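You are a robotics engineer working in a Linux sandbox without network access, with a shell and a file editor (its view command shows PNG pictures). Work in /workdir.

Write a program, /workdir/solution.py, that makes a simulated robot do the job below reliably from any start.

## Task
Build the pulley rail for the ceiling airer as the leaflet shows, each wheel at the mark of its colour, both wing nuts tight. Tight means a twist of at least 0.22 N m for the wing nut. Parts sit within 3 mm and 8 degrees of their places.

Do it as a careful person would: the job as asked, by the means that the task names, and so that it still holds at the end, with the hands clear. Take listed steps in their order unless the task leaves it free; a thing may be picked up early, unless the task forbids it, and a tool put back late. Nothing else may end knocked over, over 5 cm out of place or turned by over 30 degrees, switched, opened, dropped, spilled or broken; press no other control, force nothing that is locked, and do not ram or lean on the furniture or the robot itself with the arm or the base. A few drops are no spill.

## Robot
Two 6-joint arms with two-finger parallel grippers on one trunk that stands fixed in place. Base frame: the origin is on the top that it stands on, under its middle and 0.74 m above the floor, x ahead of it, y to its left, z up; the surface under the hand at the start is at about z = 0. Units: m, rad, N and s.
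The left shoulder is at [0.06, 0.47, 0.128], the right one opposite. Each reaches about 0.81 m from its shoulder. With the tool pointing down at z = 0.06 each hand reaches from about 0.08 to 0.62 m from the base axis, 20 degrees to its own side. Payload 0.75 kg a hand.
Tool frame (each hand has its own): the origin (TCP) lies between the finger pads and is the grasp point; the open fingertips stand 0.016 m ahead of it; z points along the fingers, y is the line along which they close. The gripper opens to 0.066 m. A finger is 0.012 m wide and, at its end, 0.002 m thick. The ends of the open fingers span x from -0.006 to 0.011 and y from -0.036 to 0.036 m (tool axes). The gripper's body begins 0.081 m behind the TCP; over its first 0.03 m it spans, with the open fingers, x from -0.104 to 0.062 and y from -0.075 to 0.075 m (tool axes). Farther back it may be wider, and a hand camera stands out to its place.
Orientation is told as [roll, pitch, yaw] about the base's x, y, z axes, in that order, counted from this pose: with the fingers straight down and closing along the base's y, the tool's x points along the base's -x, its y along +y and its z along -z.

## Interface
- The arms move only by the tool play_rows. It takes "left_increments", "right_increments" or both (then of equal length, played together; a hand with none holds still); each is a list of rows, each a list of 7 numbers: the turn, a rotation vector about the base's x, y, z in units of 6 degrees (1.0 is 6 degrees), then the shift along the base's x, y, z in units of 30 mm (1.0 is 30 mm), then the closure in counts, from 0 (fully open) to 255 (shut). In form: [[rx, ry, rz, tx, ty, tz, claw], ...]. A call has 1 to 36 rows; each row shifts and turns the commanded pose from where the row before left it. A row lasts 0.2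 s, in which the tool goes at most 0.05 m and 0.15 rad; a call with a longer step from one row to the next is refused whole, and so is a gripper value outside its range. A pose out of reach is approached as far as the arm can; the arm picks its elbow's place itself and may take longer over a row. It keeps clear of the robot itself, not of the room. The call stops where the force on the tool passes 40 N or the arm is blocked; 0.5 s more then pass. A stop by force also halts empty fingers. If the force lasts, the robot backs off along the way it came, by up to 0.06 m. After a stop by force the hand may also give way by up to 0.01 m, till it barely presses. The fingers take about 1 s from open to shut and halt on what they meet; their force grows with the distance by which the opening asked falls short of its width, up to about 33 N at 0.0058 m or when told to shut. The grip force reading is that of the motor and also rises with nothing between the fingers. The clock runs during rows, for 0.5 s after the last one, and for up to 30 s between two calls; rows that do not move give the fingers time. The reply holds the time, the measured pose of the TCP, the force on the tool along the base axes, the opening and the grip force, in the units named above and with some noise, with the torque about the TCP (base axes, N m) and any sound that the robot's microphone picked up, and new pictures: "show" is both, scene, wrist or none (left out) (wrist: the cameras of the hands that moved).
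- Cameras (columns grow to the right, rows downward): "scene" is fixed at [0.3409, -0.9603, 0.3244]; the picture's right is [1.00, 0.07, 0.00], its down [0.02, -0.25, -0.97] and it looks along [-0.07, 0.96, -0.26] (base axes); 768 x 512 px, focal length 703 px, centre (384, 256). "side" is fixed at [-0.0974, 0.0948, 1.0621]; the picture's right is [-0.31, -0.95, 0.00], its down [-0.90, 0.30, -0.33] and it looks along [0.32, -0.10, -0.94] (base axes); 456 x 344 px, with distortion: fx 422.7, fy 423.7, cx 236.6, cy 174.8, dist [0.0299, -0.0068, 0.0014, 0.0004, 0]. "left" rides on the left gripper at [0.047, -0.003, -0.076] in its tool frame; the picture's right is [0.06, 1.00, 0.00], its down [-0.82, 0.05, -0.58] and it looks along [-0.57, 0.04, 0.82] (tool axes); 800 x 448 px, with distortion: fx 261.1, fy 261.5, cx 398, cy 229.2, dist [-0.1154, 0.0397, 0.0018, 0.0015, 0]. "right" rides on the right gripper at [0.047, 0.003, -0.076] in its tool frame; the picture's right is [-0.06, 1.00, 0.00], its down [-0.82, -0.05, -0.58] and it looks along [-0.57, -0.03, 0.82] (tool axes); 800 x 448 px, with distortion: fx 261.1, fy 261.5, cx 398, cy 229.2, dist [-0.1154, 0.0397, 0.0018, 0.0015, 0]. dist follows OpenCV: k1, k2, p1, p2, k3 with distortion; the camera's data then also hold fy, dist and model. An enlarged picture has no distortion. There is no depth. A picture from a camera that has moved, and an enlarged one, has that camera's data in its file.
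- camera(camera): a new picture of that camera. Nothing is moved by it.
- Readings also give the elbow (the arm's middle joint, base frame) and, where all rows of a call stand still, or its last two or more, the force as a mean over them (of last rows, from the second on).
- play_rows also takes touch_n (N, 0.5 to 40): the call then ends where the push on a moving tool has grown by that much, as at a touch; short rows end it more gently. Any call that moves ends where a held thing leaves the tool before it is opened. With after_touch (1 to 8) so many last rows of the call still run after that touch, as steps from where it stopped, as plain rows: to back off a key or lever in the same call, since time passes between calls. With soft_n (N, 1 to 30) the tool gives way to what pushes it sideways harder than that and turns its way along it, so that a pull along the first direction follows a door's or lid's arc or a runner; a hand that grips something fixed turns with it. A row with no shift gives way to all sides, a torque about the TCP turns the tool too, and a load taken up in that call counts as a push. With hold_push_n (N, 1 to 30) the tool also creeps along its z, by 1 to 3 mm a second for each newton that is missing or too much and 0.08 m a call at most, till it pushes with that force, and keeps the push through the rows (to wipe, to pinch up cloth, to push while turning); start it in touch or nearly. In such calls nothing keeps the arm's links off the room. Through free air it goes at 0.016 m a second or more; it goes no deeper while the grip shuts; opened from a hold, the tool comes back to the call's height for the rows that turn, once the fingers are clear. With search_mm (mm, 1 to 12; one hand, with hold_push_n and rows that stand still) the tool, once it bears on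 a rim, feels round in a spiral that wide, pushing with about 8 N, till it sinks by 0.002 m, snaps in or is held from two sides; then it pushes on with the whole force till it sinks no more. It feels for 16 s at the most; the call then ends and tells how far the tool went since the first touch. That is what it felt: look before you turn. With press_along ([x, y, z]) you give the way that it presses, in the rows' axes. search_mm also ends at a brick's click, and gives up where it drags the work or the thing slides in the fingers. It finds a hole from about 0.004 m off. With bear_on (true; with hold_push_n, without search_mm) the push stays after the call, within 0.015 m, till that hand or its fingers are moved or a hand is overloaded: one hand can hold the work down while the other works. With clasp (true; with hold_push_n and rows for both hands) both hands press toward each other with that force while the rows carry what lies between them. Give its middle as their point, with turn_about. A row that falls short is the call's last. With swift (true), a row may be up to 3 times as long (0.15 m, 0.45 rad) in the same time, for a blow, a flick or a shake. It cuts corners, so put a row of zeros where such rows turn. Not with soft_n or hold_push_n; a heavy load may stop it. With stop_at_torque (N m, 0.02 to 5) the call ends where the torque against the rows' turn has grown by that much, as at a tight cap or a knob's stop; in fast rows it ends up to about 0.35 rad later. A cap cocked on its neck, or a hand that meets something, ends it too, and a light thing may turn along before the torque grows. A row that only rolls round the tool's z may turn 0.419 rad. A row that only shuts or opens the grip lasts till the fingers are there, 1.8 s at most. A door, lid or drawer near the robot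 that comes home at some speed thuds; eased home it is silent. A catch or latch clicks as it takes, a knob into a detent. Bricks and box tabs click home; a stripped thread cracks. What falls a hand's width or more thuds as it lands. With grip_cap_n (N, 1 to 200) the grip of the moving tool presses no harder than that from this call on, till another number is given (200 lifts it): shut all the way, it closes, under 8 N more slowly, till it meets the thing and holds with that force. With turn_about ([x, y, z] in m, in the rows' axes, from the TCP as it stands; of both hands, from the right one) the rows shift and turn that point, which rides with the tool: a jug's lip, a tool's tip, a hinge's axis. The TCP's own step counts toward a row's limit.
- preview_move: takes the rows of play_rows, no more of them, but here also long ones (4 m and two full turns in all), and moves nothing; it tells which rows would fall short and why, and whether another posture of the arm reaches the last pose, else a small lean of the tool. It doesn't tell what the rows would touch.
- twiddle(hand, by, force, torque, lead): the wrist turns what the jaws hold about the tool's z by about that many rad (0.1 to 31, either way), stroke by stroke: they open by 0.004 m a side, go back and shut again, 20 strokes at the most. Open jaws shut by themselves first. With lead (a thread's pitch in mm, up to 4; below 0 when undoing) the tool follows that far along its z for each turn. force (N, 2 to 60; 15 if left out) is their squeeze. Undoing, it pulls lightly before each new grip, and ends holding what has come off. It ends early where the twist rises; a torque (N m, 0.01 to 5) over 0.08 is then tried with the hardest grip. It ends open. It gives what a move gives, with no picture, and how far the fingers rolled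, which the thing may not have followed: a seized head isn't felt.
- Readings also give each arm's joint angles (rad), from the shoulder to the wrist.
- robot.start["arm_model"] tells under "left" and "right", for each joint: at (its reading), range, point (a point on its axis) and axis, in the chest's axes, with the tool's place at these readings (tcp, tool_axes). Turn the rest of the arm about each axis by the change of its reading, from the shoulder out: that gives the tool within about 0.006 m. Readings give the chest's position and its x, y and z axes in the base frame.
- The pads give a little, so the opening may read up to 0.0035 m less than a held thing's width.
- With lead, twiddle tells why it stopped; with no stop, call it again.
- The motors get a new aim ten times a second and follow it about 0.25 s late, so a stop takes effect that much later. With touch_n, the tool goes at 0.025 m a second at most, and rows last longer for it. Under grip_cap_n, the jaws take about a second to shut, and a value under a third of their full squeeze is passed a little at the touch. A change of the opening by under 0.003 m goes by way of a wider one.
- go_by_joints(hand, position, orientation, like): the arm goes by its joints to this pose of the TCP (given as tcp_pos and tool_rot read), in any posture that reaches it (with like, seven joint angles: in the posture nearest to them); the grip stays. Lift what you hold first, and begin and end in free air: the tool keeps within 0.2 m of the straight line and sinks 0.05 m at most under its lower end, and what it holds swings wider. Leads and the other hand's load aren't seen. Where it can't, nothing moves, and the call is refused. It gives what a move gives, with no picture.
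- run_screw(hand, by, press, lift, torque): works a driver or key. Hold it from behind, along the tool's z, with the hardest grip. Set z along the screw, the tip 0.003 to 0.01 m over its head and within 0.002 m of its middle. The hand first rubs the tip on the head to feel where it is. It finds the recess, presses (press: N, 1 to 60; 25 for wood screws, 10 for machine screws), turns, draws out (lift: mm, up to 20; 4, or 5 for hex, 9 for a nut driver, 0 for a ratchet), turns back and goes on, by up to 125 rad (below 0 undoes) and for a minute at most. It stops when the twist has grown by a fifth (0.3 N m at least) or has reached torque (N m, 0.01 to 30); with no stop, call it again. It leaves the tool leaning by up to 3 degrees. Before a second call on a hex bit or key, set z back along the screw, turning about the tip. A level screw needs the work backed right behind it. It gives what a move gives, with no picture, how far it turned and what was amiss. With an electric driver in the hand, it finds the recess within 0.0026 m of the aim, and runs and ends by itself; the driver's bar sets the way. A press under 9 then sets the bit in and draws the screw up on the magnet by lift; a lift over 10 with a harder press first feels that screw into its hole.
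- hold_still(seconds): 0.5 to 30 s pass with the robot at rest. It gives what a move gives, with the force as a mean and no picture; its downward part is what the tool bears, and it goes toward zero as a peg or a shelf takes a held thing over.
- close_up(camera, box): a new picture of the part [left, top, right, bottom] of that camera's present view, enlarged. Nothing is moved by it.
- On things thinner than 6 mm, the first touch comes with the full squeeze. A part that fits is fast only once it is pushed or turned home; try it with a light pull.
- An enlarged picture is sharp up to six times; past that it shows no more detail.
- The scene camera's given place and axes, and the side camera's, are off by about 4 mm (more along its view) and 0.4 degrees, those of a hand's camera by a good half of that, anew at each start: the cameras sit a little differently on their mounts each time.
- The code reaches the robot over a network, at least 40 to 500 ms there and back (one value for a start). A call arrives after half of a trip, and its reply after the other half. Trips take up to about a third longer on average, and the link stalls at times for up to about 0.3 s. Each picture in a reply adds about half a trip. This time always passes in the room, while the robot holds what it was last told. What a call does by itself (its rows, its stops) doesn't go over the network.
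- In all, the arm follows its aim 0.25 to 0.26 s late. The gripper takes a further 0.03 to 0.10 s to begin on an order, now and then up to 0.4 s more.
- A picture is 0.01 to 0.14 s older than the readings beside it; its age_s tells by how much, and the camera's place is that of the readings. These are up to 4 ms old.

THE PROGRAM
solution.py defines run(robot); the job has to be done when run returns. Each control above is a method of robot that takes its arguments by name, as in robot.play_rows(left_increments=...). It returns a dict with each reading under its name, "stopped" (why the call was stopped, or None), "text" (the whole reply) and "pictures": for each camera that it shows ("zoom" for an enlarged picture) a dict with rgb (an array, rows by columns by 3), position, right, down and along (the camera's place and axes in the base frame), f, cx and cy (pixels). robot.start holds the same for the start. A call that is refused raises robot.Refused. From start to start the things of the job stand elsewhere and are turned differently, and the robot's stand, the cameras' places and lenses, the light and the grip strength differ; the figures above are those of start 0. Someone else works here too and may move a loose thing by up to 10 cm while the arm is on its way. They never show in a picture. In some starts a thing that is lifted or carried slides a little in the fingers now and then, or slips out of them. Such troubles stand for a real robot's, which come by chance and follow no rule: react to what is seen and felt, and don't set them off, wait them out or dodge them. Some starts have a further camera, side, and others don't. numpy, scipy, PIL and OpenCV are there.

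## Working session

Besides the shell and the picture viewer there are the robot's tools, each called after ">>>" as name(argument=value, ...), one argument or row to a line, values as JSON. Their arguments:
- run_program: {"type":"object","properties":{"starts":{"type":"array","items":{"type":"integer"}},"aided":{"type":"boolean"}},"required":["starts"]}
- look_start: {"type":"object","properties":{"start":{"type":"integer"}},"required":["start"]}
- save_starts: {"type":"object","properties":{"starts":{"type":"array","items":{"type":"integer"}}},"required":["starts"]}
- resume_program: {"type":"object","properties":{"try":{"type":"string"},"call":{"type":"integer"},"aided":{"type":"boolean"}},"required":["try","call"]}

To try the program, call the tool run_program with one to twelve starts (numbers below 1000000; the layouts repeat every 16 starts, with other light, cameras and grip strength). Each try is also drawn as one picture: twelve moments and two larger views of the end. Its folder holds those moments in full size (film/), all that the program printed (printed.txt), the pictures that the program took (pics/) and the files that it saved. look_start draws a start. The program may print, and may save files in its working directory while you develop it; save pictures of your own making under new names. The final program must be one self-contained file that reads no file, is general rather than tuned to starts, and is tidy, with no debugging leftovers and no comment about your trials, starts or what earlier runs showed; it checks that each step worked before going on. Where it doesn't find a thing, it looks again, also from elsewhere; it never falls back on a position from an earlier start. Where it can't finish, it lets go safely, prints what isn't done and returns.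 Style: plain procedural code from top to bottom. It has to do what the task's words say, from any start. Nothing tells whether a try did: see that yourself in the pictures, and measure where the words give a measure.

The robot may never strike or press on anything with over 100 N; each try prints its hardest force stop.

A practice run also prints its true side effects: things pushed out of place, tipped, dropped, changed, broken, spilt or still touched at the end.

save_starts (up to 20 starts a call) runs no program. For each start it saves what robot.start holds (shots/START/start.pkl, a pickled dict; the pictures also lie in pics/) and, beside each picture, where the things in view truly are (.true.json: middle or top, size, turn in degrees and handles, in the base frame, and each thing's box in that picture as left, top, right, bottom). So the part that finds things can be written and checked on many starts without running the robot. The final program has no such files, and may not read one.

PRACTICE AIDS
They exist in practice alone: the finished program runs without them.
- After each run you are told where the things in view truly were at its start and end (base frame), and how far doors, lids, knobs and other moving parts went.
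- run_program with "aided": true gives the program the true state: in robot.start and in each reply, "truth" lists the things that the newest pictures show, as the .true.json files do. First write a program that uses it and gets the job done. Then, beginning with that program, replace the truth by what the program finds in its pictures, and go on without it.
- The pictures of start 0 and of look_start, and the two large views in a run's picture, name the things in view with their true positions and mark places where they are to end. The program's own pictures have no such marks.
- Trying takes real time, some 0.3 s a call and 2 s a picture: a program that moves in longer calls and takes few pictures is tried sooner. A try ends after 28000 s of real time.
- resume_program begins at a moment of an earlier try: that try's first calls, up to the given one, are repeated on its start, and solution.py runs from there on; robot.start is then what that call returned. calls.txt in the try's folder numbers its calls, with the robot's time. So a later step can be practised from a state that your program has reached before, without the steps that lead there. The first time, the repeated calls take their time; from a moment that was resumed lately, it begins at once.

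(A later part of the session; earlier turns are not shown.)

```bash
cd /workdir; cat src/h_see.py src/i_world.py
```

```text
# ---------------------------------------------------------------- finding things on the table

def from_above(arm, pic, z, cell):
    """The picture laid flat at height z: colours relative to the table's, what is in sight, the grid's corner."""
    camera = true_camera(arm, pic)
    reach = 1.35 * camera[2, 3]
    corner = np.round((camera[:2, 3] - reach) / cell) * cell
    steps = np.arange(int(2 * reach / cell)) * cell
    x, y = np.meshgrid(corner[0] + steps, corner[1] + steps, indexing='ij')
    points = apply(inv(camera), np.stack([x, y, np.full_like(x, z)], -1))
    uv = project(pic, points).astype(np.float32)
    clear = (~behind_fingers(arm, pic)).astype(np.uint8)
    clear[:2] = clear[-2:] = clear[:, :2] = clear[:, -2:] = 0
    sight = (cv2.remap(clear, uv, None, cv2.INTER_NEAREST) > 0) & (points[..., 2] > 0.02)
    sight &= np.hypot(x - camera[0, 3], y - camera[1, 3]) < reach
    return cv2.remap(tones(pic), uv, None, cv2.INTER_LINEAR), sight, corner


def log_colours(rgb):
    mix = np.array([[1 / 3, 1 / 3, 1 / 3], [1, -1, 0], [0, 1, -1]], np.float32)
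    return cv2.transform(np.log(rgb.astype(np.float32) + 12), mix)


def tones(pic):
    """Brightness, redness and yellowness, each counted from that of the table top."""
    if 'tones' not in pic:
        colours = log_colours(cv2.GaussianBlur(pic['rgb'], (0, 0), 0.6))
        sample = colours[:170:3, ::3].reshape(-1, 3)
        warm = (sample[:, 0] > 4.2) & (sample[:, 1] + sample[:, 2] > 0.12) & (np.abs(sample[:, 1:]).max(1) < 0.5)
        table = np.median(sample[warm] if warm.sum() > 100 else sample, axis=0)
        for _ in range(4):
            like = sample[np.linalg.norm((sample - table) / (0.35, 0.07, 0.07), axis=1) < 1]
            table = like.mean(0) if len(like) else table
        pic['tones'] = colours - table
    return pic['tones']


def rough_bar(arm, pic, name, z):
    """The places (x, y, yaw) where a box the size of the rail or the plate best covers that bar's colour."""
    cell = 0.004
    length, width = (0.36, 0.06) if name == 'rail' else (0.32, 0.052)
    tone, sight, corner = from_above(arm, pic, z, cell)
    if name == 'rail':
        like = (tone[..., 1] + tone[..., 2] < -0.2) & (tone[..., 1] > -0.4) & (tone[..., 0] > -0.8)
    else:
        like = (tone[..., 1] < -0.4) & (tone[..., 2] < -0.05) & (tone[..., 2] > -0.55)
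    like, other = (like & sight).astype(np.float32), (wood(tone) & ~like & sight).astype(np.float32)
    x, y = np.meshgrid(*[np.arange(-52, 53) * cell] * 2, indexing='ij')
    found = []
    for yaw in np.radians(np.arange(-90, 90, 2.5)):
        along, across = np.abs(x * np.cos(yaw) + y * np.sin(yaw)), np.abs(y * np.cos(yaw) - x * np.sin(yaw))
        inside = ((along < length / 2) & (across < width / 2)).astype(np.float32)
        round_it = ((along < length / 2 + 0.02) & (across < width / 2 + 0.02)) - inside
        score = (cv2.filter2D(like, -1, inside - 1.5 * round_it, borderType=cv2.BORDER_CONSTANT)
                 - 0.5 * cv2.filter2D(other, -1, inside, borderType=cv2.BORDER_CONSTANT)) / inside.sum()
        for _ in range(2):
            i, j = np.unravel_index(score.argmax(), score.shape)
            found.append((score[i, j], corner[0] + i * cell, corner[1] + j * cell, yaw))
            score[max(i - 25, 0):i + 25, max(j - 40, 0):j + 40] = 0
    places = []
    for score, x, y, yaw in sorted(found, reverse=True):
        if score > 0.24 and all(np.hypot(x - other[0], y - other[1]) > 0.1 for other in places):
            places.append((x, y, yaw))
    return places[:2]


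def bar_outline(job, name):
    if name == 'plate':
        return partial(plate_outline, seated=plate_is_on(job))
    return partial(rail_outline, fitted=job['fitted'])


def turn_grid(spread, step):
    counts = np.minimum(np.round(np.asarray(spread) / step), 1).astype(int)
    axes = [np.linspace(-s, s, 2 * n + 1) * n for s, n in zip(spread, counts)]
    return [(a, b, c) for a in axes[0] for b in axes[1] for c in axes[2]]


def find_bar(job, arm, pic, name):
    """Looks for the rail or the plate all over a wide picture; if it is not where the filter has it, starts anew."""
    view, blind, fits = inv(true_camera(arm, pic)), behind_fingers(arm, pic), []
    for x, y, yaw in rough_bar(arm, pic, name, bar_level(job, name) + PLATE_THICK):
        for turn in (0, np.pi) if name == 'rail' else (0,):
            guess = view @ pose((0, 0, yaw + turn), (x, y, bar_level(job, name)))
            fits.append(locate(pic, bar_outline(job, name), guess, [0.06] * 3 + [0.02] * 3, 0.03, 0.022, blind,
                               turn_grid((0.06, 0.06, 0.025), 0.02), (7, 5, 4, 3, 2, 2)) + ((x, y, yaw + turn),))
        job['dbg'] = [round(f[1], 2) for f in fits]  #D
        seen, share, information, place = max(fits, key=lambda fit: fit[1])
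        if share > 0.6:
            break
    else:
        return False
    if name in job['found'] and learn_from(job, arm, pic, seen, information, partial(bar_pose, job, name)):
        return True
    job['found'].add(name)
    job['state'][SLOTS[name]] = place
    job['covariance'][SLOTS[name]] = job['covariance'][:, SLOTS[name]] = 0
    loosen(job, name, 0.1, 0.3)
    return learn_from(job, arm, pic, seen, information, partial(bar_pose, job, name))


def follow_bar(job, arm, pic, name, least=100):
    """Fits the rail or the plate near where the filter has it; returns its pose in the camera, or None."""
    place, blind, outline = partial(bar_pose, job, name), behind_fingers(arm, pic), bar_outline(job, name)
    guess, spread = expected(job, arm, pic, place)
    if len(in_picture(pic, guess, outline(inv(guess)[:3, 3]), blind)[0]) < least:
        return None
    span = min(3 * spread[3:].max() + 0.002, 0.04)
    seen, share, information = locate(pic, outline, guess, 3 * spread + ([0.005] * 3 + [0.002] * 3), span, span / 2,
                                      blind, turn_grid(1.5 * spread[:3], (0.04, 0.03, 0.02)))
    job['dbg'] = (round(share, 2),)  #D
    if share < 0.58:
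        return None
    return seen if learn_from(job, arm, pic, seen, information, place) else None


def wood(tone):
    return np.linalg.norm(tone / np.float32((0.6, 0.13, 0.14)), axis=2) < 1


def blobs(arm, pic):
    """The small patches of a wide picture that are not table: place, weight, and likeness to each kind of part."""
    cell = 0.0015
    tone, sight, corner = from_above(arm, pic, 0.01, cell)
    eye = true_camera(arm, pic)[:3, 3]
    # A washer is told from its brown holder by being more orange.
    masks = [((tone[..., 1] + tone[..., 2] > level) & (tone[..., 1] > 0.15), ['washer']) for level in (0.28, 0.34)]
    bare = (wood(tone) & sight).astype(np.float32)
    tone = tone - cv2.blur(tone * bare[..., None], (45, 45)) / (cv2.blur(bare, (45, 45))[..., None] + 0.02)
    odd = np.linalg.norm(tone / np.float32((0.42, 0.12, 0.13)), axis=2) > 1
    square, found = np.ones((3, 3), np.uint8), []
    border = cv2.dilate((~sight).astype(np.uint8), square) > 0
    for mask, kinds in [(odd, [kind for kind in LOOKS if kind != 'washer'])] + masks:
        mask = cv2.morphologyEx((mask & sight).astype(np.uint8), cv2.MORPH_CLOSE, square)
        count, labels, stats, _ = cv2.connectedComponentsWithStats(mask)
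        for k in set(range(1, count)) - set(labels[border]):
            if not 60e-6 < stats[k, 4] * cell ** 2 < 3500e-6:
                continue
            cells = np.argwhere(labels == k)
            middle, sides, angle = cv2.minAreaRect(cells.astype(np.int32))
            place, (width, length) = corner + np.array(middle) * cell, np.sort(sides) + 1
            slant = np.linalg.norm(place - eye[:2]) / eye[2]
            look = np.r_[width * cell * 1000, length * cell * 1000 - 14 * slant, len(cells) / (width * length),
                         tone[labels == k].mean(0)]
            likeness = {kind: 1 / (1 + (((look - np.array(LOOKS[kind])[:, 0]) / np.array(LOOKS[kind])[:, 1]) ** 2)
                                   .sum() / 8) ** 3 for kind in kinds}
            if max(likeness.values()) > 0.02:
                found.append((place, 1 / (0.15 + slant ** 2), likeness, np.radians(angle + 90 * (sides[0] < sides[1]))))
    return found


def loose_plate(views):
    """The plate's pose however it lies, from the picture that shows most of it; None if none shows it well."""
    leans = [(roll, pitch, yaw) for roll in (-0.5, -0.25, 0, 0.25, 0.5) for pitch in (-0.07, 0, 0.07)
             for yaw in (-0.025, 0, 0.025)]
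    best, most = None, 0.5
    for arm, pic in views:
        camera, blind = true_camera(arm, pic), behind_fingers(arm, pic)
        for x, y, yaw in rough_bar(arm, pic, 'plate', 0.02):
            guess = inv(camera) @ pose((0, 0, yaw), (x, y, 0.016))
            seen, share, _ = locate(pic, plate_outline, guess, [0.4, 0.1, 0.1] + [0.03] * 3, 0.03, 0.025, blind, leans,
                                    (7, 5, 4, 3, 2, 2))
            outline = plate_outline(inv(seen)[:3, 3])
            share *= len(in_picture(pic, seen, outline, blind)[0]) / len(outline)
            if share > most:
                best, most = camera @ seen, share
        if most > 0.72:
            break
    return best


def lean_of(T):
    """The turn that takes the upright to the z axis of a pose."""
    axis = np.cross((0, 0, 1), T[:3, 2])
    return axis / np.sinc(np.arccos(np.clip(T[2, 2], -1, 1)) / np.pi)


def thing_at(kind, T, score=1.0):
    """A thing on the table; all but the plate are taken to stand upright."""
    lean = lean_of(T) * (kind == 'plate')
    return dict(kind=kind, score=score, place=T[:2, 3], z=T[2, 3], yaw=yaw_of(pose(-lean) @ T), lean=lean)


def thing_pose(thing, yaw=None):
    return pose(thing['lean'], np.r_[thing['place'], thing['z']]) @ about(2, thing['yaw'] if yaw is None else yaw)


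def things_in(job, views):
    """What stands on the table, gathered from pictures given as (arm, picture)."""
    groups = []
    for blob in sorted((blob for view in views for blob in blobs(*view)), key=lambda blob: -blob[1]):
        group = next((group for group in groups if np.linalg.norm(group[0][0] - blob[0]) < 0.016), None)
        groups.append([blob]) if group is None else group.append(blob)
    things = []
    for group in groups:
        weights = np.array([blob[1] for blob in group])
        scores = {kind: weights @ [blob[2].get(kind, 0) for blob in group] / (weights.sum() + 1) for kind in LOOKS}
        kind, place = max(scores, key=scores.get), weights @ [blob[0] for blob in group] / weights.sum()
        on_rail = (np.abs(apply(inv(bar_pose(job, 'rail')), np.r_[place, 0])[:2]) < (0.18, 0.03)).all()
        if scores[kind] > 0.07 and not on_rail:
            T = pose((0, 0, group[0][3]), np.r_[place, PEG_HEIGHT * (kind == 'washer')])
            things.append(thing_at(kind, T, scores[kind]))
    plate = None if plate_is_on(job) else loose_plate(views)
    return things if plate is None else things + [thing_at('plate', plate)]


def stands_of(job):
    """The plate's rest and the washers' holder, as obstacles."""
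    rest = [(x, y, 0.012, PLATE_REST) for x in (-0.1, 0.1) for y in (-0.03, -0.015, 0, 0.015, 0.03)]
    rest += [(x, 0, 0.024, 0.004) for x in np.linspace(-0.16, 0.16, 17)]
    stands = [(*apply(job['rest'], (x, y, 0))[:2], radius, top) for x, y, radius, top in rest]
    for thing in likeliest(job, 'washer', 2):
        stands += [(*thing['place'], 0.036, 0.004), (*thing['place'], 0.003, 0.018)]
    return stands


def likeliest(job, kind, count):
    things = [thing for thing in job['things'] if upright(thing['kind']) == kind]
    return sorted(things, key=lambda thing: -thing['score'])[:count]


def map_places():
    return MAP_CORNER + MAP_CELL * np.stack(np.meshgrid(*map(np.arange, MAP_SIZE), indexing='ij'), -1)


def table_maps(views):
    """Three maps of the table: where it is bare, how well it was in sight, and where something pale covers it."""
    places = map_places()
    bare, seen, pale = (np.zeros(MAP_SIZE) for _ in range(3))
    for arm, pic in views:
        tone, sight, corner = from_above(arm, pic, 0.0, MAP_CELL / 2)
        index = ((places - corner) / (MAP_CELL / 2))[..., ::-1].astype(np.float32)
        clean = cv2.morphologyEx((wood(tone) & sight).astype(np.uint8), cv2.MORPH_OPEN, np.ones((5, 5), np.uint8))
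        white = sight & (tone[..., 0] > 0) & (tone[..., 1] + tone[..., 2] < -0.15)
        eye = true_camera(arm, pic)[:3, 3]
        weight = 1 / (0.15 + ((places - eye[:2]) ** 2).sum(2) / eye[2] ** 2)
        for total, mask in ((bare, clean), (seen, sight), (pale, white)):
            total += weight * cv2.remap(mask.astype(np.uint8), index, None, cv2.INTER_NEAREST)
    return bare > 0.3 * seen, seen, pale > 0.2 * seen


def apart(a, b):
    return np.linalg.norm(a['place'] - b['place'])


def with_former(job, found, bare):
    """Adds the parts known before that now show as one patch with something else, such as a part that fell."""
    kept = [old for old in job['things'] if old['kind'] != 'plate' and old['score'] > SURE
            and bare[np.linalg.norm(map_places() - old['place'], axis=2) < 0.008].mean() < 0.5
            and not any(new['kind'] == old['kind'] and new['score'] > SURE and apart(new, old) < 0.016 for new in found)]
    return kept + [new for new in found if all(apart(new, old) > 0.016 for old in kept)]


def new_patches(job, bare, seen):
    """Places beside the rail that are covered now and were bare before, by their distance from the last thing held."""
    places = map_places()
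    local = apply(inv(bar_pose(job, 'rail')), np.dstack([places, np.zeros(MAP_SIZE)]))
    fresh = (seen > 4) & ~bare & job['bare'] & ((np.abs(local[..., :2] - (0, 0.002)) > (0.182, 0.032)).any(2))
    for thing in job['things']:
        if thing['score'] > SURE:
            fresh &= np.linalg.norm(places - thing['place'], axis=2) > shape_of(thing['kind'])['radius'] + 0.004
    count, labels = cv2.connectedComponents(cv2.morphologyEx(fresh.astype(np.uint8), cv2.MORPH_OPEN, np.ones((2, 2))))
    patches = [places[labels == k].mean(0) for k in range(1, count) if (labels == k).sum() < 120]
    return sorted(patches, key=lambda place: np.linalg.norm(place - job['held_at']))


def chart(job, bare, seen, pale):
    """Turns all on the table that is not part of the job into obstacles (x, y, radius, top)."""
    places = map_places()
    ours = np.zeros(MAP_SIZE, bool)
    for T in [bar_pose(job, 'rail'), job['rest']] + [thing_pose(thing) for thing in likeliest(job, 'plate', 1)]:
        local = apply(inv(T), np.dstack([places, np.zeros(MAP_SIZE)]))
        ours |= (np.abs(local[..., 0]) < 0.2) & (np.abs(local[..., 1]) < 0.045)
    for thing in job['things']:
        if thing['score'] > 0.12:
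            ours |= np.linalg.norm(places - thing['place'], axis=2) < 0.014 + shape_of(thing['kind'])['radius']
    for x, y, radius, _ in job['stands']:
        ours |= np.linalg.norm(places - (x, y), axis=2) < 0.014 + radius
    other = cv2.morphologyEx(((seen > 0) & ~bare & ~ours).astype(np.uint8), cv2.MORPH_OPEN, np.ones((2, 2), np.uint8))
    # A large pale thing is a leaflet on its stand: it leans back from its near edge. All else is taken to be low.
    board = cv2.morphologyEx(other, cv2.MORPH_OPEN, np.ones((21, 21), np.uint8))
    count, labels = cv2.connectedComponents(board)
    board = np.isin(labels, [k for k in range(1, count) if pale[labels == k].mean() > 0.6])
    board = (cv2.dilate(board.astype(np.uint8), np.ones((7, 7), np.uint8)) & other) > 0
    depth = np.zeros(MAP_SIZE)
    for i in range(1, MAP_SIZE[0]):
        depth[i] = board[i] * (depth[i - 1] + MAP_CELL)
    tops = np.where(board, np.minimum(0.005 + 1.75 * depth, 0.28), 0.06)
    keep = (other > 0) & (np.indices(MAP_SIZE) % 2 == 0).all(0)
    job['others'] = np.c_[places[keep], np.full(keep.sum(), 0.005), tops[keep]]


def upright(kind):
    return kind.split()[-1]


def shape_of(kind):
    return PARTS[family(upright(kind))]
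```

```bash
cd /workdir; cat src/j_plan.py src/k_look.py
```

```text
# ---------------------------------------------------------------- choosing grasps and ways

def family(kind):
    return 'wheel' if kind in COLOURS else kind


def hold_of(kind, tilt):
    """The pose in the tool that a part gets when it is gripped with this tilt.

    A nut lies near the axis that the tool rolls about; the plate is gripped beside its middle, clear of the rollers."""
    T = hand_pose((0, 0, 0), 0, tilt)
    dip = (((FINGER - PAD) @ T[:3, :3].T)[:, 2]).min() + FINGER[0, 2] - PAD[2]
    ahead = {'plate': 0.012, 'nut': 0.002 - PAD[0]}.get(kind, 0)
    T[:3, 3] = (ahead, 0, GRIP_HEIGHT[family(kind)] - dip) - T[:3, :3] @ PAD
    return inv(T)


def tool_at(hold, place, yaw):
    return pose((0, 0, yaw), place) @ inv(hold)


def open_gap(kind):
    return min(GRIP_WIDTH[family(kind)] + (0.018 if kind in ('bush', 'nut') else 0.014), FULL_GAP)


def gripper_points(gap):
    points = []
    for up in (0, 0.004, 0.009, 0.016, 0.026, 0.04, 0.06):
        for x in np.linspace(-0.001 - 0.35 * up, 0.0086 + 0.19 * up, 4):
            points += [(x, s * (gap / 2 + y), 0.0144 - up) for s in (1, -1) for y in (0, 0.0016 + 0.5 * up)]
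    points += [(x, y, -0.08) for x in (-0.035, 0, 0.035) for y in (-0.075, -0.05, 0.05, 0.075)]
    points += [(x, y, -0.08) for x in (-0.104, -0.07, 0.062) for y in (-0.03, 0, 0.03)]
    return np.array(points + [(x, y, -0.068) for x in (0.04, 0.06) for y in (-0.021, 0, 0.021)])


def obstacles(job, but=None):
    """Upright cylinders (x, y, radius, top): those known closely, and those known roughly."""
    close = []
    for thing in job['things']:
        kind = thing['kind']
        if thing is not but and kind == 'plate':
            along = np.array([np.cos(thing['yaw']), np.sin(thing['yaw'])])
            close += [(*(thing['place'] + x * along), 0.029, thing['z'] + PLATE_THICK)
                      for x in np.linspace(-0.14, 0.14, 15)]
        elif thing is not but:
            close.append((*thing['place'], shape_of(kind)['radius'] + 0.004 * (kind == 'bush') + 0.002, 0.021))
    on_rail = [(x, y, radius, top) for places, radius, top in
               ((STUDS, 0.004, STUD_TOP), (AXLES, 0.004, AXLE_TOP), (PINS, 0.0025, PIN_TOP)) for x, y in places]
    on_rail += [(x, y, 0.012, RAIL_TOP) for x in np.linspace(-0.17, 0.17, 21) for y in (-0.017, 0.002, 0.021)]
    for kind, x, y, z in job['fitted']:
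        if kind == 'plate':
            on_rail += [(x, 0, 0.026, z + PLATE_THICK) for x in np.linspace(-0.14, 0.14, 15)]
        else:
            on_rail.append((x, y, PARTS[kind]['radius'], z + PARTS[kind]['height']))
    on_rail = np.array(on_rail)
    on_rail[:, :2] = apply(bar_pose(job, 'rail'), on_rail[:, :3] * (1, 1, 0))[:, :2]
    rough = [(0, 0, 0.04, 1.0)] + [(*arm['shoulder'][:2], 0.07, 0.2) for arm in job['arms'].values()]
    return np.vstack([on_rail] + close + job['stands']), np.vstack([job['others'], rough])


def clearance(points, cylinders):
    middle = points[:, :2].mean(0)
    cylinders = cylinders[(np.linalg.norm(cylinders[:, :2] - middle, axis=1) < 0.24)
                          & (cylinders[:, 3] > points[:, 2].min() - 0.03)]
    if not len(cylinders):
        return 1.0
    x, y, radius, top = cylinders.T
    aside = np.hypot(points[:, :1] - x, points[:, 1:2] - y) - radius
    return np.maximum(aside, points[:, 2:] - top).min()


def crowding(points, close, rough):
    """A cost that grows as the points come near to obstacles."""
    tight, loose = clearance(points, close), clearance(points, rough)
    return 3 * max(1 - tight / 0.008, 0) ** 2 + COLLISION * (tight < 0) + 3 * max(1 - loose / 0.025, 0) ** 2


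def strain(arm, T):
    """A cost that grows toward the ends of the arm's reach."""
    q = joints(arm, T)
    if not 0.58 < q[2] < 2.95 or q[1] > 1.15 or abs(q[3]) > 1.3 or not 0.35 < q[4] < 2.1 or abs(q[5]) > 2.8:
        return np.inf
    return 0.05 * q[5] ** 2 + 0.1 * q[3] ** 2 + 8 * max(1.1 - q[2], 0) ** 2


def grip_yaws(arm, kind, yaw):
    """The yaws that suit a part at this yaw, or None if all do; the plate is held pointing away from the shoulder."""
    if kind == 'plate':
        return [yaw + np.pi * (np.sin(yaw) * arm['side'] > 0)]
    return [yaw, yaw + np.pi] if upright(kind) == 'nut' or kind.startswith('lying') else None


def at_travel_height(T):
    return raised(T, max(TRAVEL_HEIGHT - T[2, 3], 0))


def ranked_yaws(arm, hold, place, gap, around, yaws=None):
    """The yaws with which the arm can hold a part at a place, as (cost, yaw), the best first."""
    points, ranked = gripper_points(gap), []
    for yaw in np.radians(np.arange(0, 360, 15)) if yaws is None else yaws:
        T = tool_at(hold, place, yaw)
        cost = strain(arm, raised(T, 0.02))
        if cost + strain(arm, at_travel_height(T)) < np.inf:
            ranked.append((cost + crowding(apply(T, points), *around), yaw))
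    return sorted(ranked) or [(np.inf, 0.0)]


def way_to(job, arm, goal, points=None):
    """Corners of the clearest way to a pose: up, across and down."""
    start, end = at_travel_height(where(arm)), at_travel_height(goal)
    points = gripper_points(arm['gap']) if points is None else points
    hub = (0.24, 0.2 * arm['side'], 0.13)
    ways = [[], [placed(end, start[:3, 3])], [placed(start, end[:3, 3])], [placed(start, hub), placed(end, hub)],
            [raised(start, 0.06), raised(end, 0.06)]]
    rough, best = obstacles(job)[1], (np.inf, [])
    for number, corners in enumerate(ways):
        chain = [start] + corners + [end]
        poses = [T for a, b in zip(chain, chain[1:]) for T in between(arm, a, b)]
        cost = 0.05 * number + max(3 * max(1 - clearance(apply(T, points), rough) / 0.02, 0) ** 2
                                   + 10 * (joints(arm, T)[2] < 0.45) for T in poses)
        best = min(best, (cost, corners), key=lambda item: item[0])
        if cost < 0.3:
            break
    return [start] + best[1] + [end, goal]


def placed(T, place):
    T = T.copy()
    T[:3, 3] = place
    return T


def can_go(job, arm, poses):
    """Asks the robot whether it can keep clear of itself at the end of this way."""
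    aims = route(arm, [aim_for(arm, T) for T in poses])
    chain = [arm['aim']] + aims[::-1][::len(aims) // 30 + 1][::-1]
    reply = job['robot'].preview_move(**{arm['hand'] + '_increments': rows_of(chain, arm['claw'])})
    job['trace'].append('' if 'every row is in reach' in reply['text'] else 'no')  #D
    return 'every row is in reach' in reply['text']


def nearest_arm(job, T):
    return min(job['arms'].values(), key=lambda arm: np.linalg.norm(arm['shoulder'] - T[:3, 3]))


def tilt_cost(tilt):
    return 2 * abs(tilt) + 3 * (tilt > 0.35) + 0.2 * (tilt < 0)


def seat_yaws(job, arm, hold, seat):
    """The yaws with which the arm can bring a part to its seat, as (cost, yaw), the best first."""
    along = job['state'][SLOTS['rail']][2]
    yaws = grip_yaws(arm, 'plate', along) if seat[0] == 'plate' else None
    if seat[0] in ('washer', 'nut'):
        yaws = wrap(along + np.pi / 2, np.pi) + np.radians([-30, -15, 0, 15, 30])
    place = seat_pose(job, seat)[:3, 3]
    close, rough = obstacles(job)
    own = (np.linalg.norm(close[:, :2] - place[:2], axis=1) < 1e-4) | (close[:, 3] <= seat[3] + 1e-4)
    return ranked_yaws(arm, hold, place, open_gap(seat[0]), (close[~own], rough), yaws)


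def plan_pick(job, thing):
    """Ways to pick a part up, the best first: (cost, arm, tilt, yaw, the arm that is to take it over if any).

    A fallen part is gripped from its top end; the more the hand leans, the farther it can then turn it upright."""
    kind, around, plans = thing['kind'], obstacles(job, thing), []
    for arm in job['arms'].values():
        for tilt in RIGHTING_TILTS if kind in FALLEN else TILTS:
            yaws = grip_yaws(arm, kind, thing['yaw'])
            if kind in ('lying bush', 'lying nut', 'upturned nut'):
                yaws = [yaws[int(tilt < 0)]]
            extra = 3 * lean_left(kind, tilt) + 0.3 * abs(tilt) if kind in FALLEN else tilt_cost(tilt)
            ranked = ranked_yaws(arm, hold_of(kind, tilt), thing_pose(thing)[:3, 3], open_gap(kind), around, yaws)
            plans += [(cost + extra, arm, tilt, yaw, None) for cost, yaw in ranked if cost < np.inf]
    return sorted(plans, key=lambda plan: plan[0])


def plan_transfer(job, thing, seat):
    """The same for a part that has to get to a seat."""
    kind, fits, plans = thing['kind'], {}, []
    for arm in job['arms'].values():
        for tilt in TILTS:
            if abs(tilt) < {'nut': 0.1, 'plate': 0.5}.get(kind, 0.35):
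                fits[arm['hand'], tilt] = seat_yaws(job, arm, hold_of(kind, tilt), seat)[0][0]
    taker = min(fits, key=lambda key: fits[key] + tilt_cost(key[1]))
    indirect = np.inf if kind == 'plate' else 1 + fits[taker] + tilt_cost(taker[1])
    for cost, arm, tilt, yaw, _ in plan_pick(job, thing):
        direct = fits.get((arm['hand'], tilt), np.inf)
        plans.append((cost + min(direct, indirect), arm, tilt, yaw, None if direct <= indirect else job['arms'][taker[0]]))
    return sorted((plan for plan in plans if plan[0] < np.inf), key=lambda plan: plan[0])


def lean_left(kind, tilt):
    """The lean at which a fallen part, gripped with this tilt, is put down; on its side if it cannot be stood up yet."""
    lean, _, safe = FALLEN[kind]
    left = max(lean - abs(tilt) - (-min(RIGHTING_TILTS) if tilt > 0 else max(RIGHTING_TILTS)), 0.1)
    return left if left < safe else max(left, FALLEN['lying ' + upright(kind)][0])


def feasible_plan(job, thing, plans):
    """The best of these ways in which the robot keeps clear of itself."""
    for _ in range(40):
        if not plans:
            break
        cost, arm, tilt, yaw, taker = plans[0]
        take_turn(job, arm)
        grasp = tool_at(hold_of(thing['kind'], tilt), np.r_[thing['place'], thing['z']], yaw)
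        if can_go(job, arm, way_to(job, arm, grasp)):
            say(job, thing['kind'], thing['place'].round(3), arm['hand'], tilt, round(np.degrees(yaw)), round(cost, 2), 'over' if taker else '')  #D
            return arm, tilt, yaw, taker
        plans = [plan for plan in plans if plan[1] is not arm or plan[2] != tilt or abs(wrap(plan[3] - yaw)) > 0.6]
    raise Setback('the %s is out of reach' % thing['kind'])


def seat_pose(job, seat, turn=0.0, z=None):
    """Where a part belongs, turned about its pin; with z, the same at that height."""
    return bar_pose(job, 'rail') @ pose((0, 0, turn), (seat[1], seat[2], seat[3] if z is None else z))


def handover_spot(job, giver, taker, kind, hold):
    """A clear place on the table, and a yaw, at which one hand can leave a part for the other."""
    close, rough = obstacles(job)
    solid, spots = np.vstack([close, rough]), []
    for x in np.arange(0.1, 0.46, 0.015):
        for y in np.arange(-0.2, 0.21, 0.015):
            room = (np.hypot(solid[:, 0] - x, solid[:, 1] - y) - solid[:, 2]).min()
            far = np.linalg.norm(taker['shoulder'][:2] - (x, y))
            if room > shape_of(kind)['radius'] + 0.012:
                spots.append((30 * max(0.055 - room, 0) + 15 * max(far - 0.52, 0) + 0.5 * abs(y) + 5 * max(0.16 - x, 0)
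                              + 15 * max(np.linalg.norm(giver['shoulder'][:2] - (x, y)) - 0.52, 0), x, y))
    best = (np.inf, None, 0.0)
    for cost, x, y in sorted(spots)[:40]:
        if cost > best[0]:
            break
        ranked = ranked_yaws(giver, hold, (x, y, 0), open_gap(kind), (close, rough))
        for give, yaw in ranked[:4 if kind == 'nut' else 1]:
            take = ranked_yaws(taker, hold_of(kind, 0), (x, y, 0), open_gap(kind), (close, rough),
                               grip_yaws(taker, kind, yaw))[0][0]
            best = min(best, (cost + give + take, np.array([x, y, 0]), yaw), key=lambda item: item[0])
    return best[1:]

# ---------------------------------------------------------------- looking

def noted(arm, pic):
    """A picture, with what the hand was doing when it was taken."""
    pic = dict(pic, read=arm['read'], gap=arm['gap'], load=None)
    if arm['holds']:
        pic['load'] = apply(arm['holds']['pose'], hull_of(arm['holds']['kind']))
    return pic


def hull_of(kind):
    if kind == 'plate':
        return np.array([(x, y, z) for x in np.linspace(-0.16, 0.16, 33) for y in (-0.027, 0.027) for z in (0, 0.004)])
    part = shape_of(kind)
    return np.vstack([arc((0, 0, z), 0.001 + part['radius'] + 0.004 * (kind == 'bush' and z == 0), 16)[:, :3]
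                      for z in (0, part['height'])])


def enlarged(job, arm, middle, times):
    half = np.array([400, 224]) / times
    middle = np.clip(middle, half, (800, 448) - half)
    box = [int(v) for v in np.r_[middle - half, middle + half]]
    return noted(arm, job['robot'].close_up(camera=arm['hand'], box=box)['pictures']['zoom'])


def picture_of(job, arm, point, radius):
    """An enlarged picture of what lies within a radius of a point."""
    point = apply(inv(where(arm) @ true_mount(arm)), point)
    times = np.clip(224 * point[2] / (radius * arm['lens']['f']), 1.15, 5.5)
    return enlarged(job, arm, project(arm['lens'], point), times)


def view_from(job, arm, T):
    reply = move(job, arm, way_to(job, arm, T) if job['stands'] else [T], rest=2, show='wrist')
    return noted(arm, reply['pictures'][arm['hand']])


def park(job, arm):
    if np.linalg.norm(where(arm)[:2, 3] - (0.22, 0.42 * arm['side'])) > 0.03:
        T = hand_pose((0.22, 0.42 * arm['side'], 0.2), 0)
        move(job, arm, way_to(job, arm, T) if job['stands'] else [T])


def take_turn(job, arm):
    """Gets the other arm out of the way."""
    for other in job['arms'].values():
        if other is not arm:
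            park(job, other)


def see_bars(job, arm, pic):
    """Fits the rail in a wide picture, and the plate while its height is known: on its rest, or on the rail."""
    for name in ('plate',) if plate_is_on(job) else ('rail',) if job['stands'] else ('rail', 'plate'):
        if name in job['found']:
            shown = follow_bar(job, arm, pic, name) is not None
        else:
            shown = find_bar(job, arm, pic, name)
        job['trace'].append((name[0], shown, job.pop('dbg', None)))  #D


def seek_rail(job, arm):
    """Looks for the rail from above, wherever it may be; under the plate it is found by the plate."""
    name = 'plate' if plate_is_on(job) else 'rail'
    take_turn(job, arm)
    for x, y, z in ((0.28, 0.09, 0.22), (0.22, 0.06, 0.24), (0.34, 0.12, 0.22), (0.26, 0.16, 0.27)):
        pic = view_from(job, arm, hand_pose((x, arm['side'] * y, z), 0))
        shown = find_bar(job, arm, pic, name) or name in job['found'] and follow_bar(job, arm, pic, name) is not None
        job['trace'].append((name[0], shown, job.pop('dbg', None)))  #D
        if shown:
            if name == 'plate':
                tie(job, 'rail', 'plate')
            return pic
    raise Setback('the rail was not found')


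def calibrate(job, arm):
    """Learns how the camera sits on the hand, and the joints' offsets from several views of the rail."""
    side = arm['side']
    take_turn(job, arm)
    set_gap(job, arm, 0.03)
    for x, y in ((0.28, 0.09), (0.22, 0.2), (0.34, 0.2)):
        move(job, arm, [hand_pose((x, side * y, 0.22), 0)])
        if learn_fingers(job, arm, enlarged(job, arm, (398, 185), 3)):
            break
    set_gap(job, arm, FULL_GAP)
    first = seek_rail(job, arm)
    x, y, _ = job['state'][SLOTS['rail']]
    for dx, dy, z, yaw, tilt in ((0, 0.11, 0.13, 0, 0), (0, 0.14, 0.12, -1.57, 0), (0.03, 0.14, 0.13, 1.2, 0),
                                 (-0.03, 0.09, 0.11, -0.9, 0.3)):
        for inward in (0, 0.03, 0.06, 0.09):
            T = hand_pose((x + dx, y + side * (dy + inward), z), side * yaw, tilt)
            if strain(arm, T) < np.inf:
                see_bars(job, arm, view_from(job, arm, T))
                break
    return [(arm, first)]


def survey(job, arm, shift=0.0):
    """Wide pictures of this arm's side of the table."""
    take_turn(job, arm)
    stations = [(0.37, 0.11, 0.23, 0), (0.24, 0.08, 0.22, -0.1), (0.16, 0.15, 0.22, -0.45), (0.18, 0.3, 0.24, -0.3),
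                (0.28, 0.28, 0.25, 0), (0.43, 0.25, 0.27, 0), (0.47, 0.38, 0.28, 0.1), (0.3, 0.46, 0.26, -0.1)]
    views = []
    for x, y, z, tilt in stations:
        views.append(view_from(job, arm, hand_pose((x - shift, arm['side'] * (y + shift), z), 0, tilt)))
        see_bars(job, arm, views[-1])
    return [(arm, pic) for pic in views]


def read_marks(job, views):
    """The colour of the mark at each axle."""
    samples = [[] for _ in AXLES]
    for arm, pic in views:
        T, blind = inv(true_camera(arm, pic)) @ bar_pose(job, 'rail'), behind_fingers(arm, pic)
        for found, (x, _) in zip(samples, AXLES):
            uv = in_picture(pic, T, line((x - 0.007, -0.02, RAIL_TOP), (x + 0.007, -0.02, RAIL_TOP), 5), blind)[1]
            found += [tones(pic)[v, u, 1:] for u, v in uv.round().astype(int)]
    if not all(samples):
        raise Setback('the marks on the rail were not seen')
    hues = [np.arctan2(*(np.median(found, axis=0) + (0.11, 0.14))[::-1]) for found in samples]
    known = {colour: np.arctan2(LOOKS[colour][5][0] + 0.14, LOOKS[colour][4][0] + 0.11) for colour in COLOURS}
    job['trace'].append((np.round(hues, 2), known))  #D
    return min(permutations(COLOURS), key=lambda order: sum(wrap(h - known[c]) ** 2 for h, c in zip(hues, order)))


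def outline_of(kind):
    if kind in FALLEN:
        return partial(fallen_outline, upright(kind), leaning(kind, FALLEN[kind][0]))
    return plate_outline if kind == 'plate' else nut_outline if kind == 'nut' else partial(round_outline, family(kind))


def part_picture(job, arm, kind, T, margin):
    part = shape_of(kind)
    radius = 0.16 if kind == 'plate' else part['radius'] + margin
    return picture_of(job, arm, apply(T, (0, 0, part['height'] / 2)), radius)


def match_part(job, arm, kind, T, span, pic):
    """How well a part matches a picture, and its pose, if it stands within span of T and leans no other way."""
    camera = true_camera(arm, pic)
    yaws = {'nut': np.arange(-1.5, 1.65, 0.1), 'plate': (-0.04, -0.02, 0, 0.02, 0.04)}.get(kind, (0,))
    yaws = np.arange(-3.1, 3.15, 0.1) if kind in FALLEN and kind != 'upturned bush' else yaws
    depth = 0.016 if kind == 'washer' else span / 2 + 0.002
    seen, share, _ = locate(pic, outline_of(kind), inv(camera) @ T, [0.02, 0.02, 3] + [span] * 2 + [0.012], span, depth,
                            behind_fingers(arm, pic), [(0, 0, yaw) for yaw in yaws])
    seen = camera @ seen
    job['trace'].append(('see', kind, round(share, 2), ((seen - T)[:3, 3] * 1e3).round(1), np.degrees(seen[:2, 2]).round(1)))  #D
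    good = share > (0.44 if upright(kind) == 'nut' else 0.5) and seen[:3, 2] @ T[:3, 2] > 0.995
    return (share, seen) if good else (0.0, None)


def see_part(job, arm, kind, T, span, pic=None):
    return match_part(job, arm, kind, T, span, pic or part_picture(job, arm, kind, T, 0.006 + span))[1]


def update_thing(job, arm, thing, span, leeway=0.006):
    """Looks closely at a thing on the table and corrects its place and how it lies; tells whether it is there."""
    first, T, best = thing['kind'], thing_pose(thing), 0.0
    pic = part_picture(job, arm, first, T, 0.006 + span)
    forms = [upright(first)] + [kind for kind in FALLEN if upright(kind) == upright(first)]
    for kind in sorted(forms, key=lambda kind: kind != first):
        share, seen = match_part(job, arm, kind, T, span, pic)
        if share > best and abs((seen - T)[2, 3]) < (0.02 if kind in ('washer', 'plate') else leeway):
            best = share + 0.05 * (kind == first)
            thing.update(thing_at(kind, seen, thing['score']))
        if best > 0.85:
            break
    return best > 0


def see_held(job, arm):
    """Measures how the part lies in the fingers."""
    held, mount = arm['holds'], true_mount(arm)
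    pic = dict(part_picture(job, arm, held['kind'], where(arm) @ held['pose'], 0.009), load=None)
    turns = [(0, k * (0.025 if held['kind'] == 'plate' else 0.12), 0) for k in range(-3, 4)]
    seen, share, _ = locate(pic, outline_of(held['kind']), inv(mount) @ held['pose'], [0.03, 0.15, 0.1] + [0.005] * 3,
                            0.006, 0.005, behind_fingers(arm, pic), turns)
    job['trace'].append(('held', round(share, 2), (step_between(held['pose'], mount @ seen) * ([57.3] * 3 + [1e3] * 3)).round(1)))  #D
    if share > 0.45:
        held['pose'] = mount @ seen
    return share > 0.45


def see_rail(job, arm):
    """Brings the rail's place up to date from where the hand stands; returns the picture, or None."""
    name = 'plate' if plate_is_on(job) else 'rail'
    loosen(job, name, 0.002, 0.008)
    wide = name == 'plate' or (arm['holds'] and arm['holds']['kind'] == 'plate')
    pic = enlarged(job, arm, (398, 135), 1.15 if wide else 1.8)
    seen = follow_bar(job, arm, pic, name, 40)
    job['trace'].append(('rail', job.pop('dbg', None)))  #D
    if name == 'plate':
        tie(job, 'rail', 'plate')
    return None if seen is None else pic


def see_stud(job, arm, seat):
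    """Corrects the rail's place by where a stud stands in the plate's hole."""
    T = seat_pose(job, seat, z=0.0)
    pic = picture_of(job, arm, apply(T, (0, 0, 0.036)), 0.014)
    camera = true_camera(arm, pic)
    seen, share, _ = locate(pic, stud_outline, inv(camera) @ T, [1e-4] * 3 + [0.002, 0.002, 1e-4], 0.002, 0,
                            behind_fingers(arm, pic))
    shift = (camera @ seen - T)[:2, 3]
    job['trace'].append(('stud', round(share, 2), (shift * 1e3).round(1)))  #D
    if share > 0.5 and np.linalg.norm(shift) < 0.002:
        job['state'][SLOTS['rail']][:2] += shift
```

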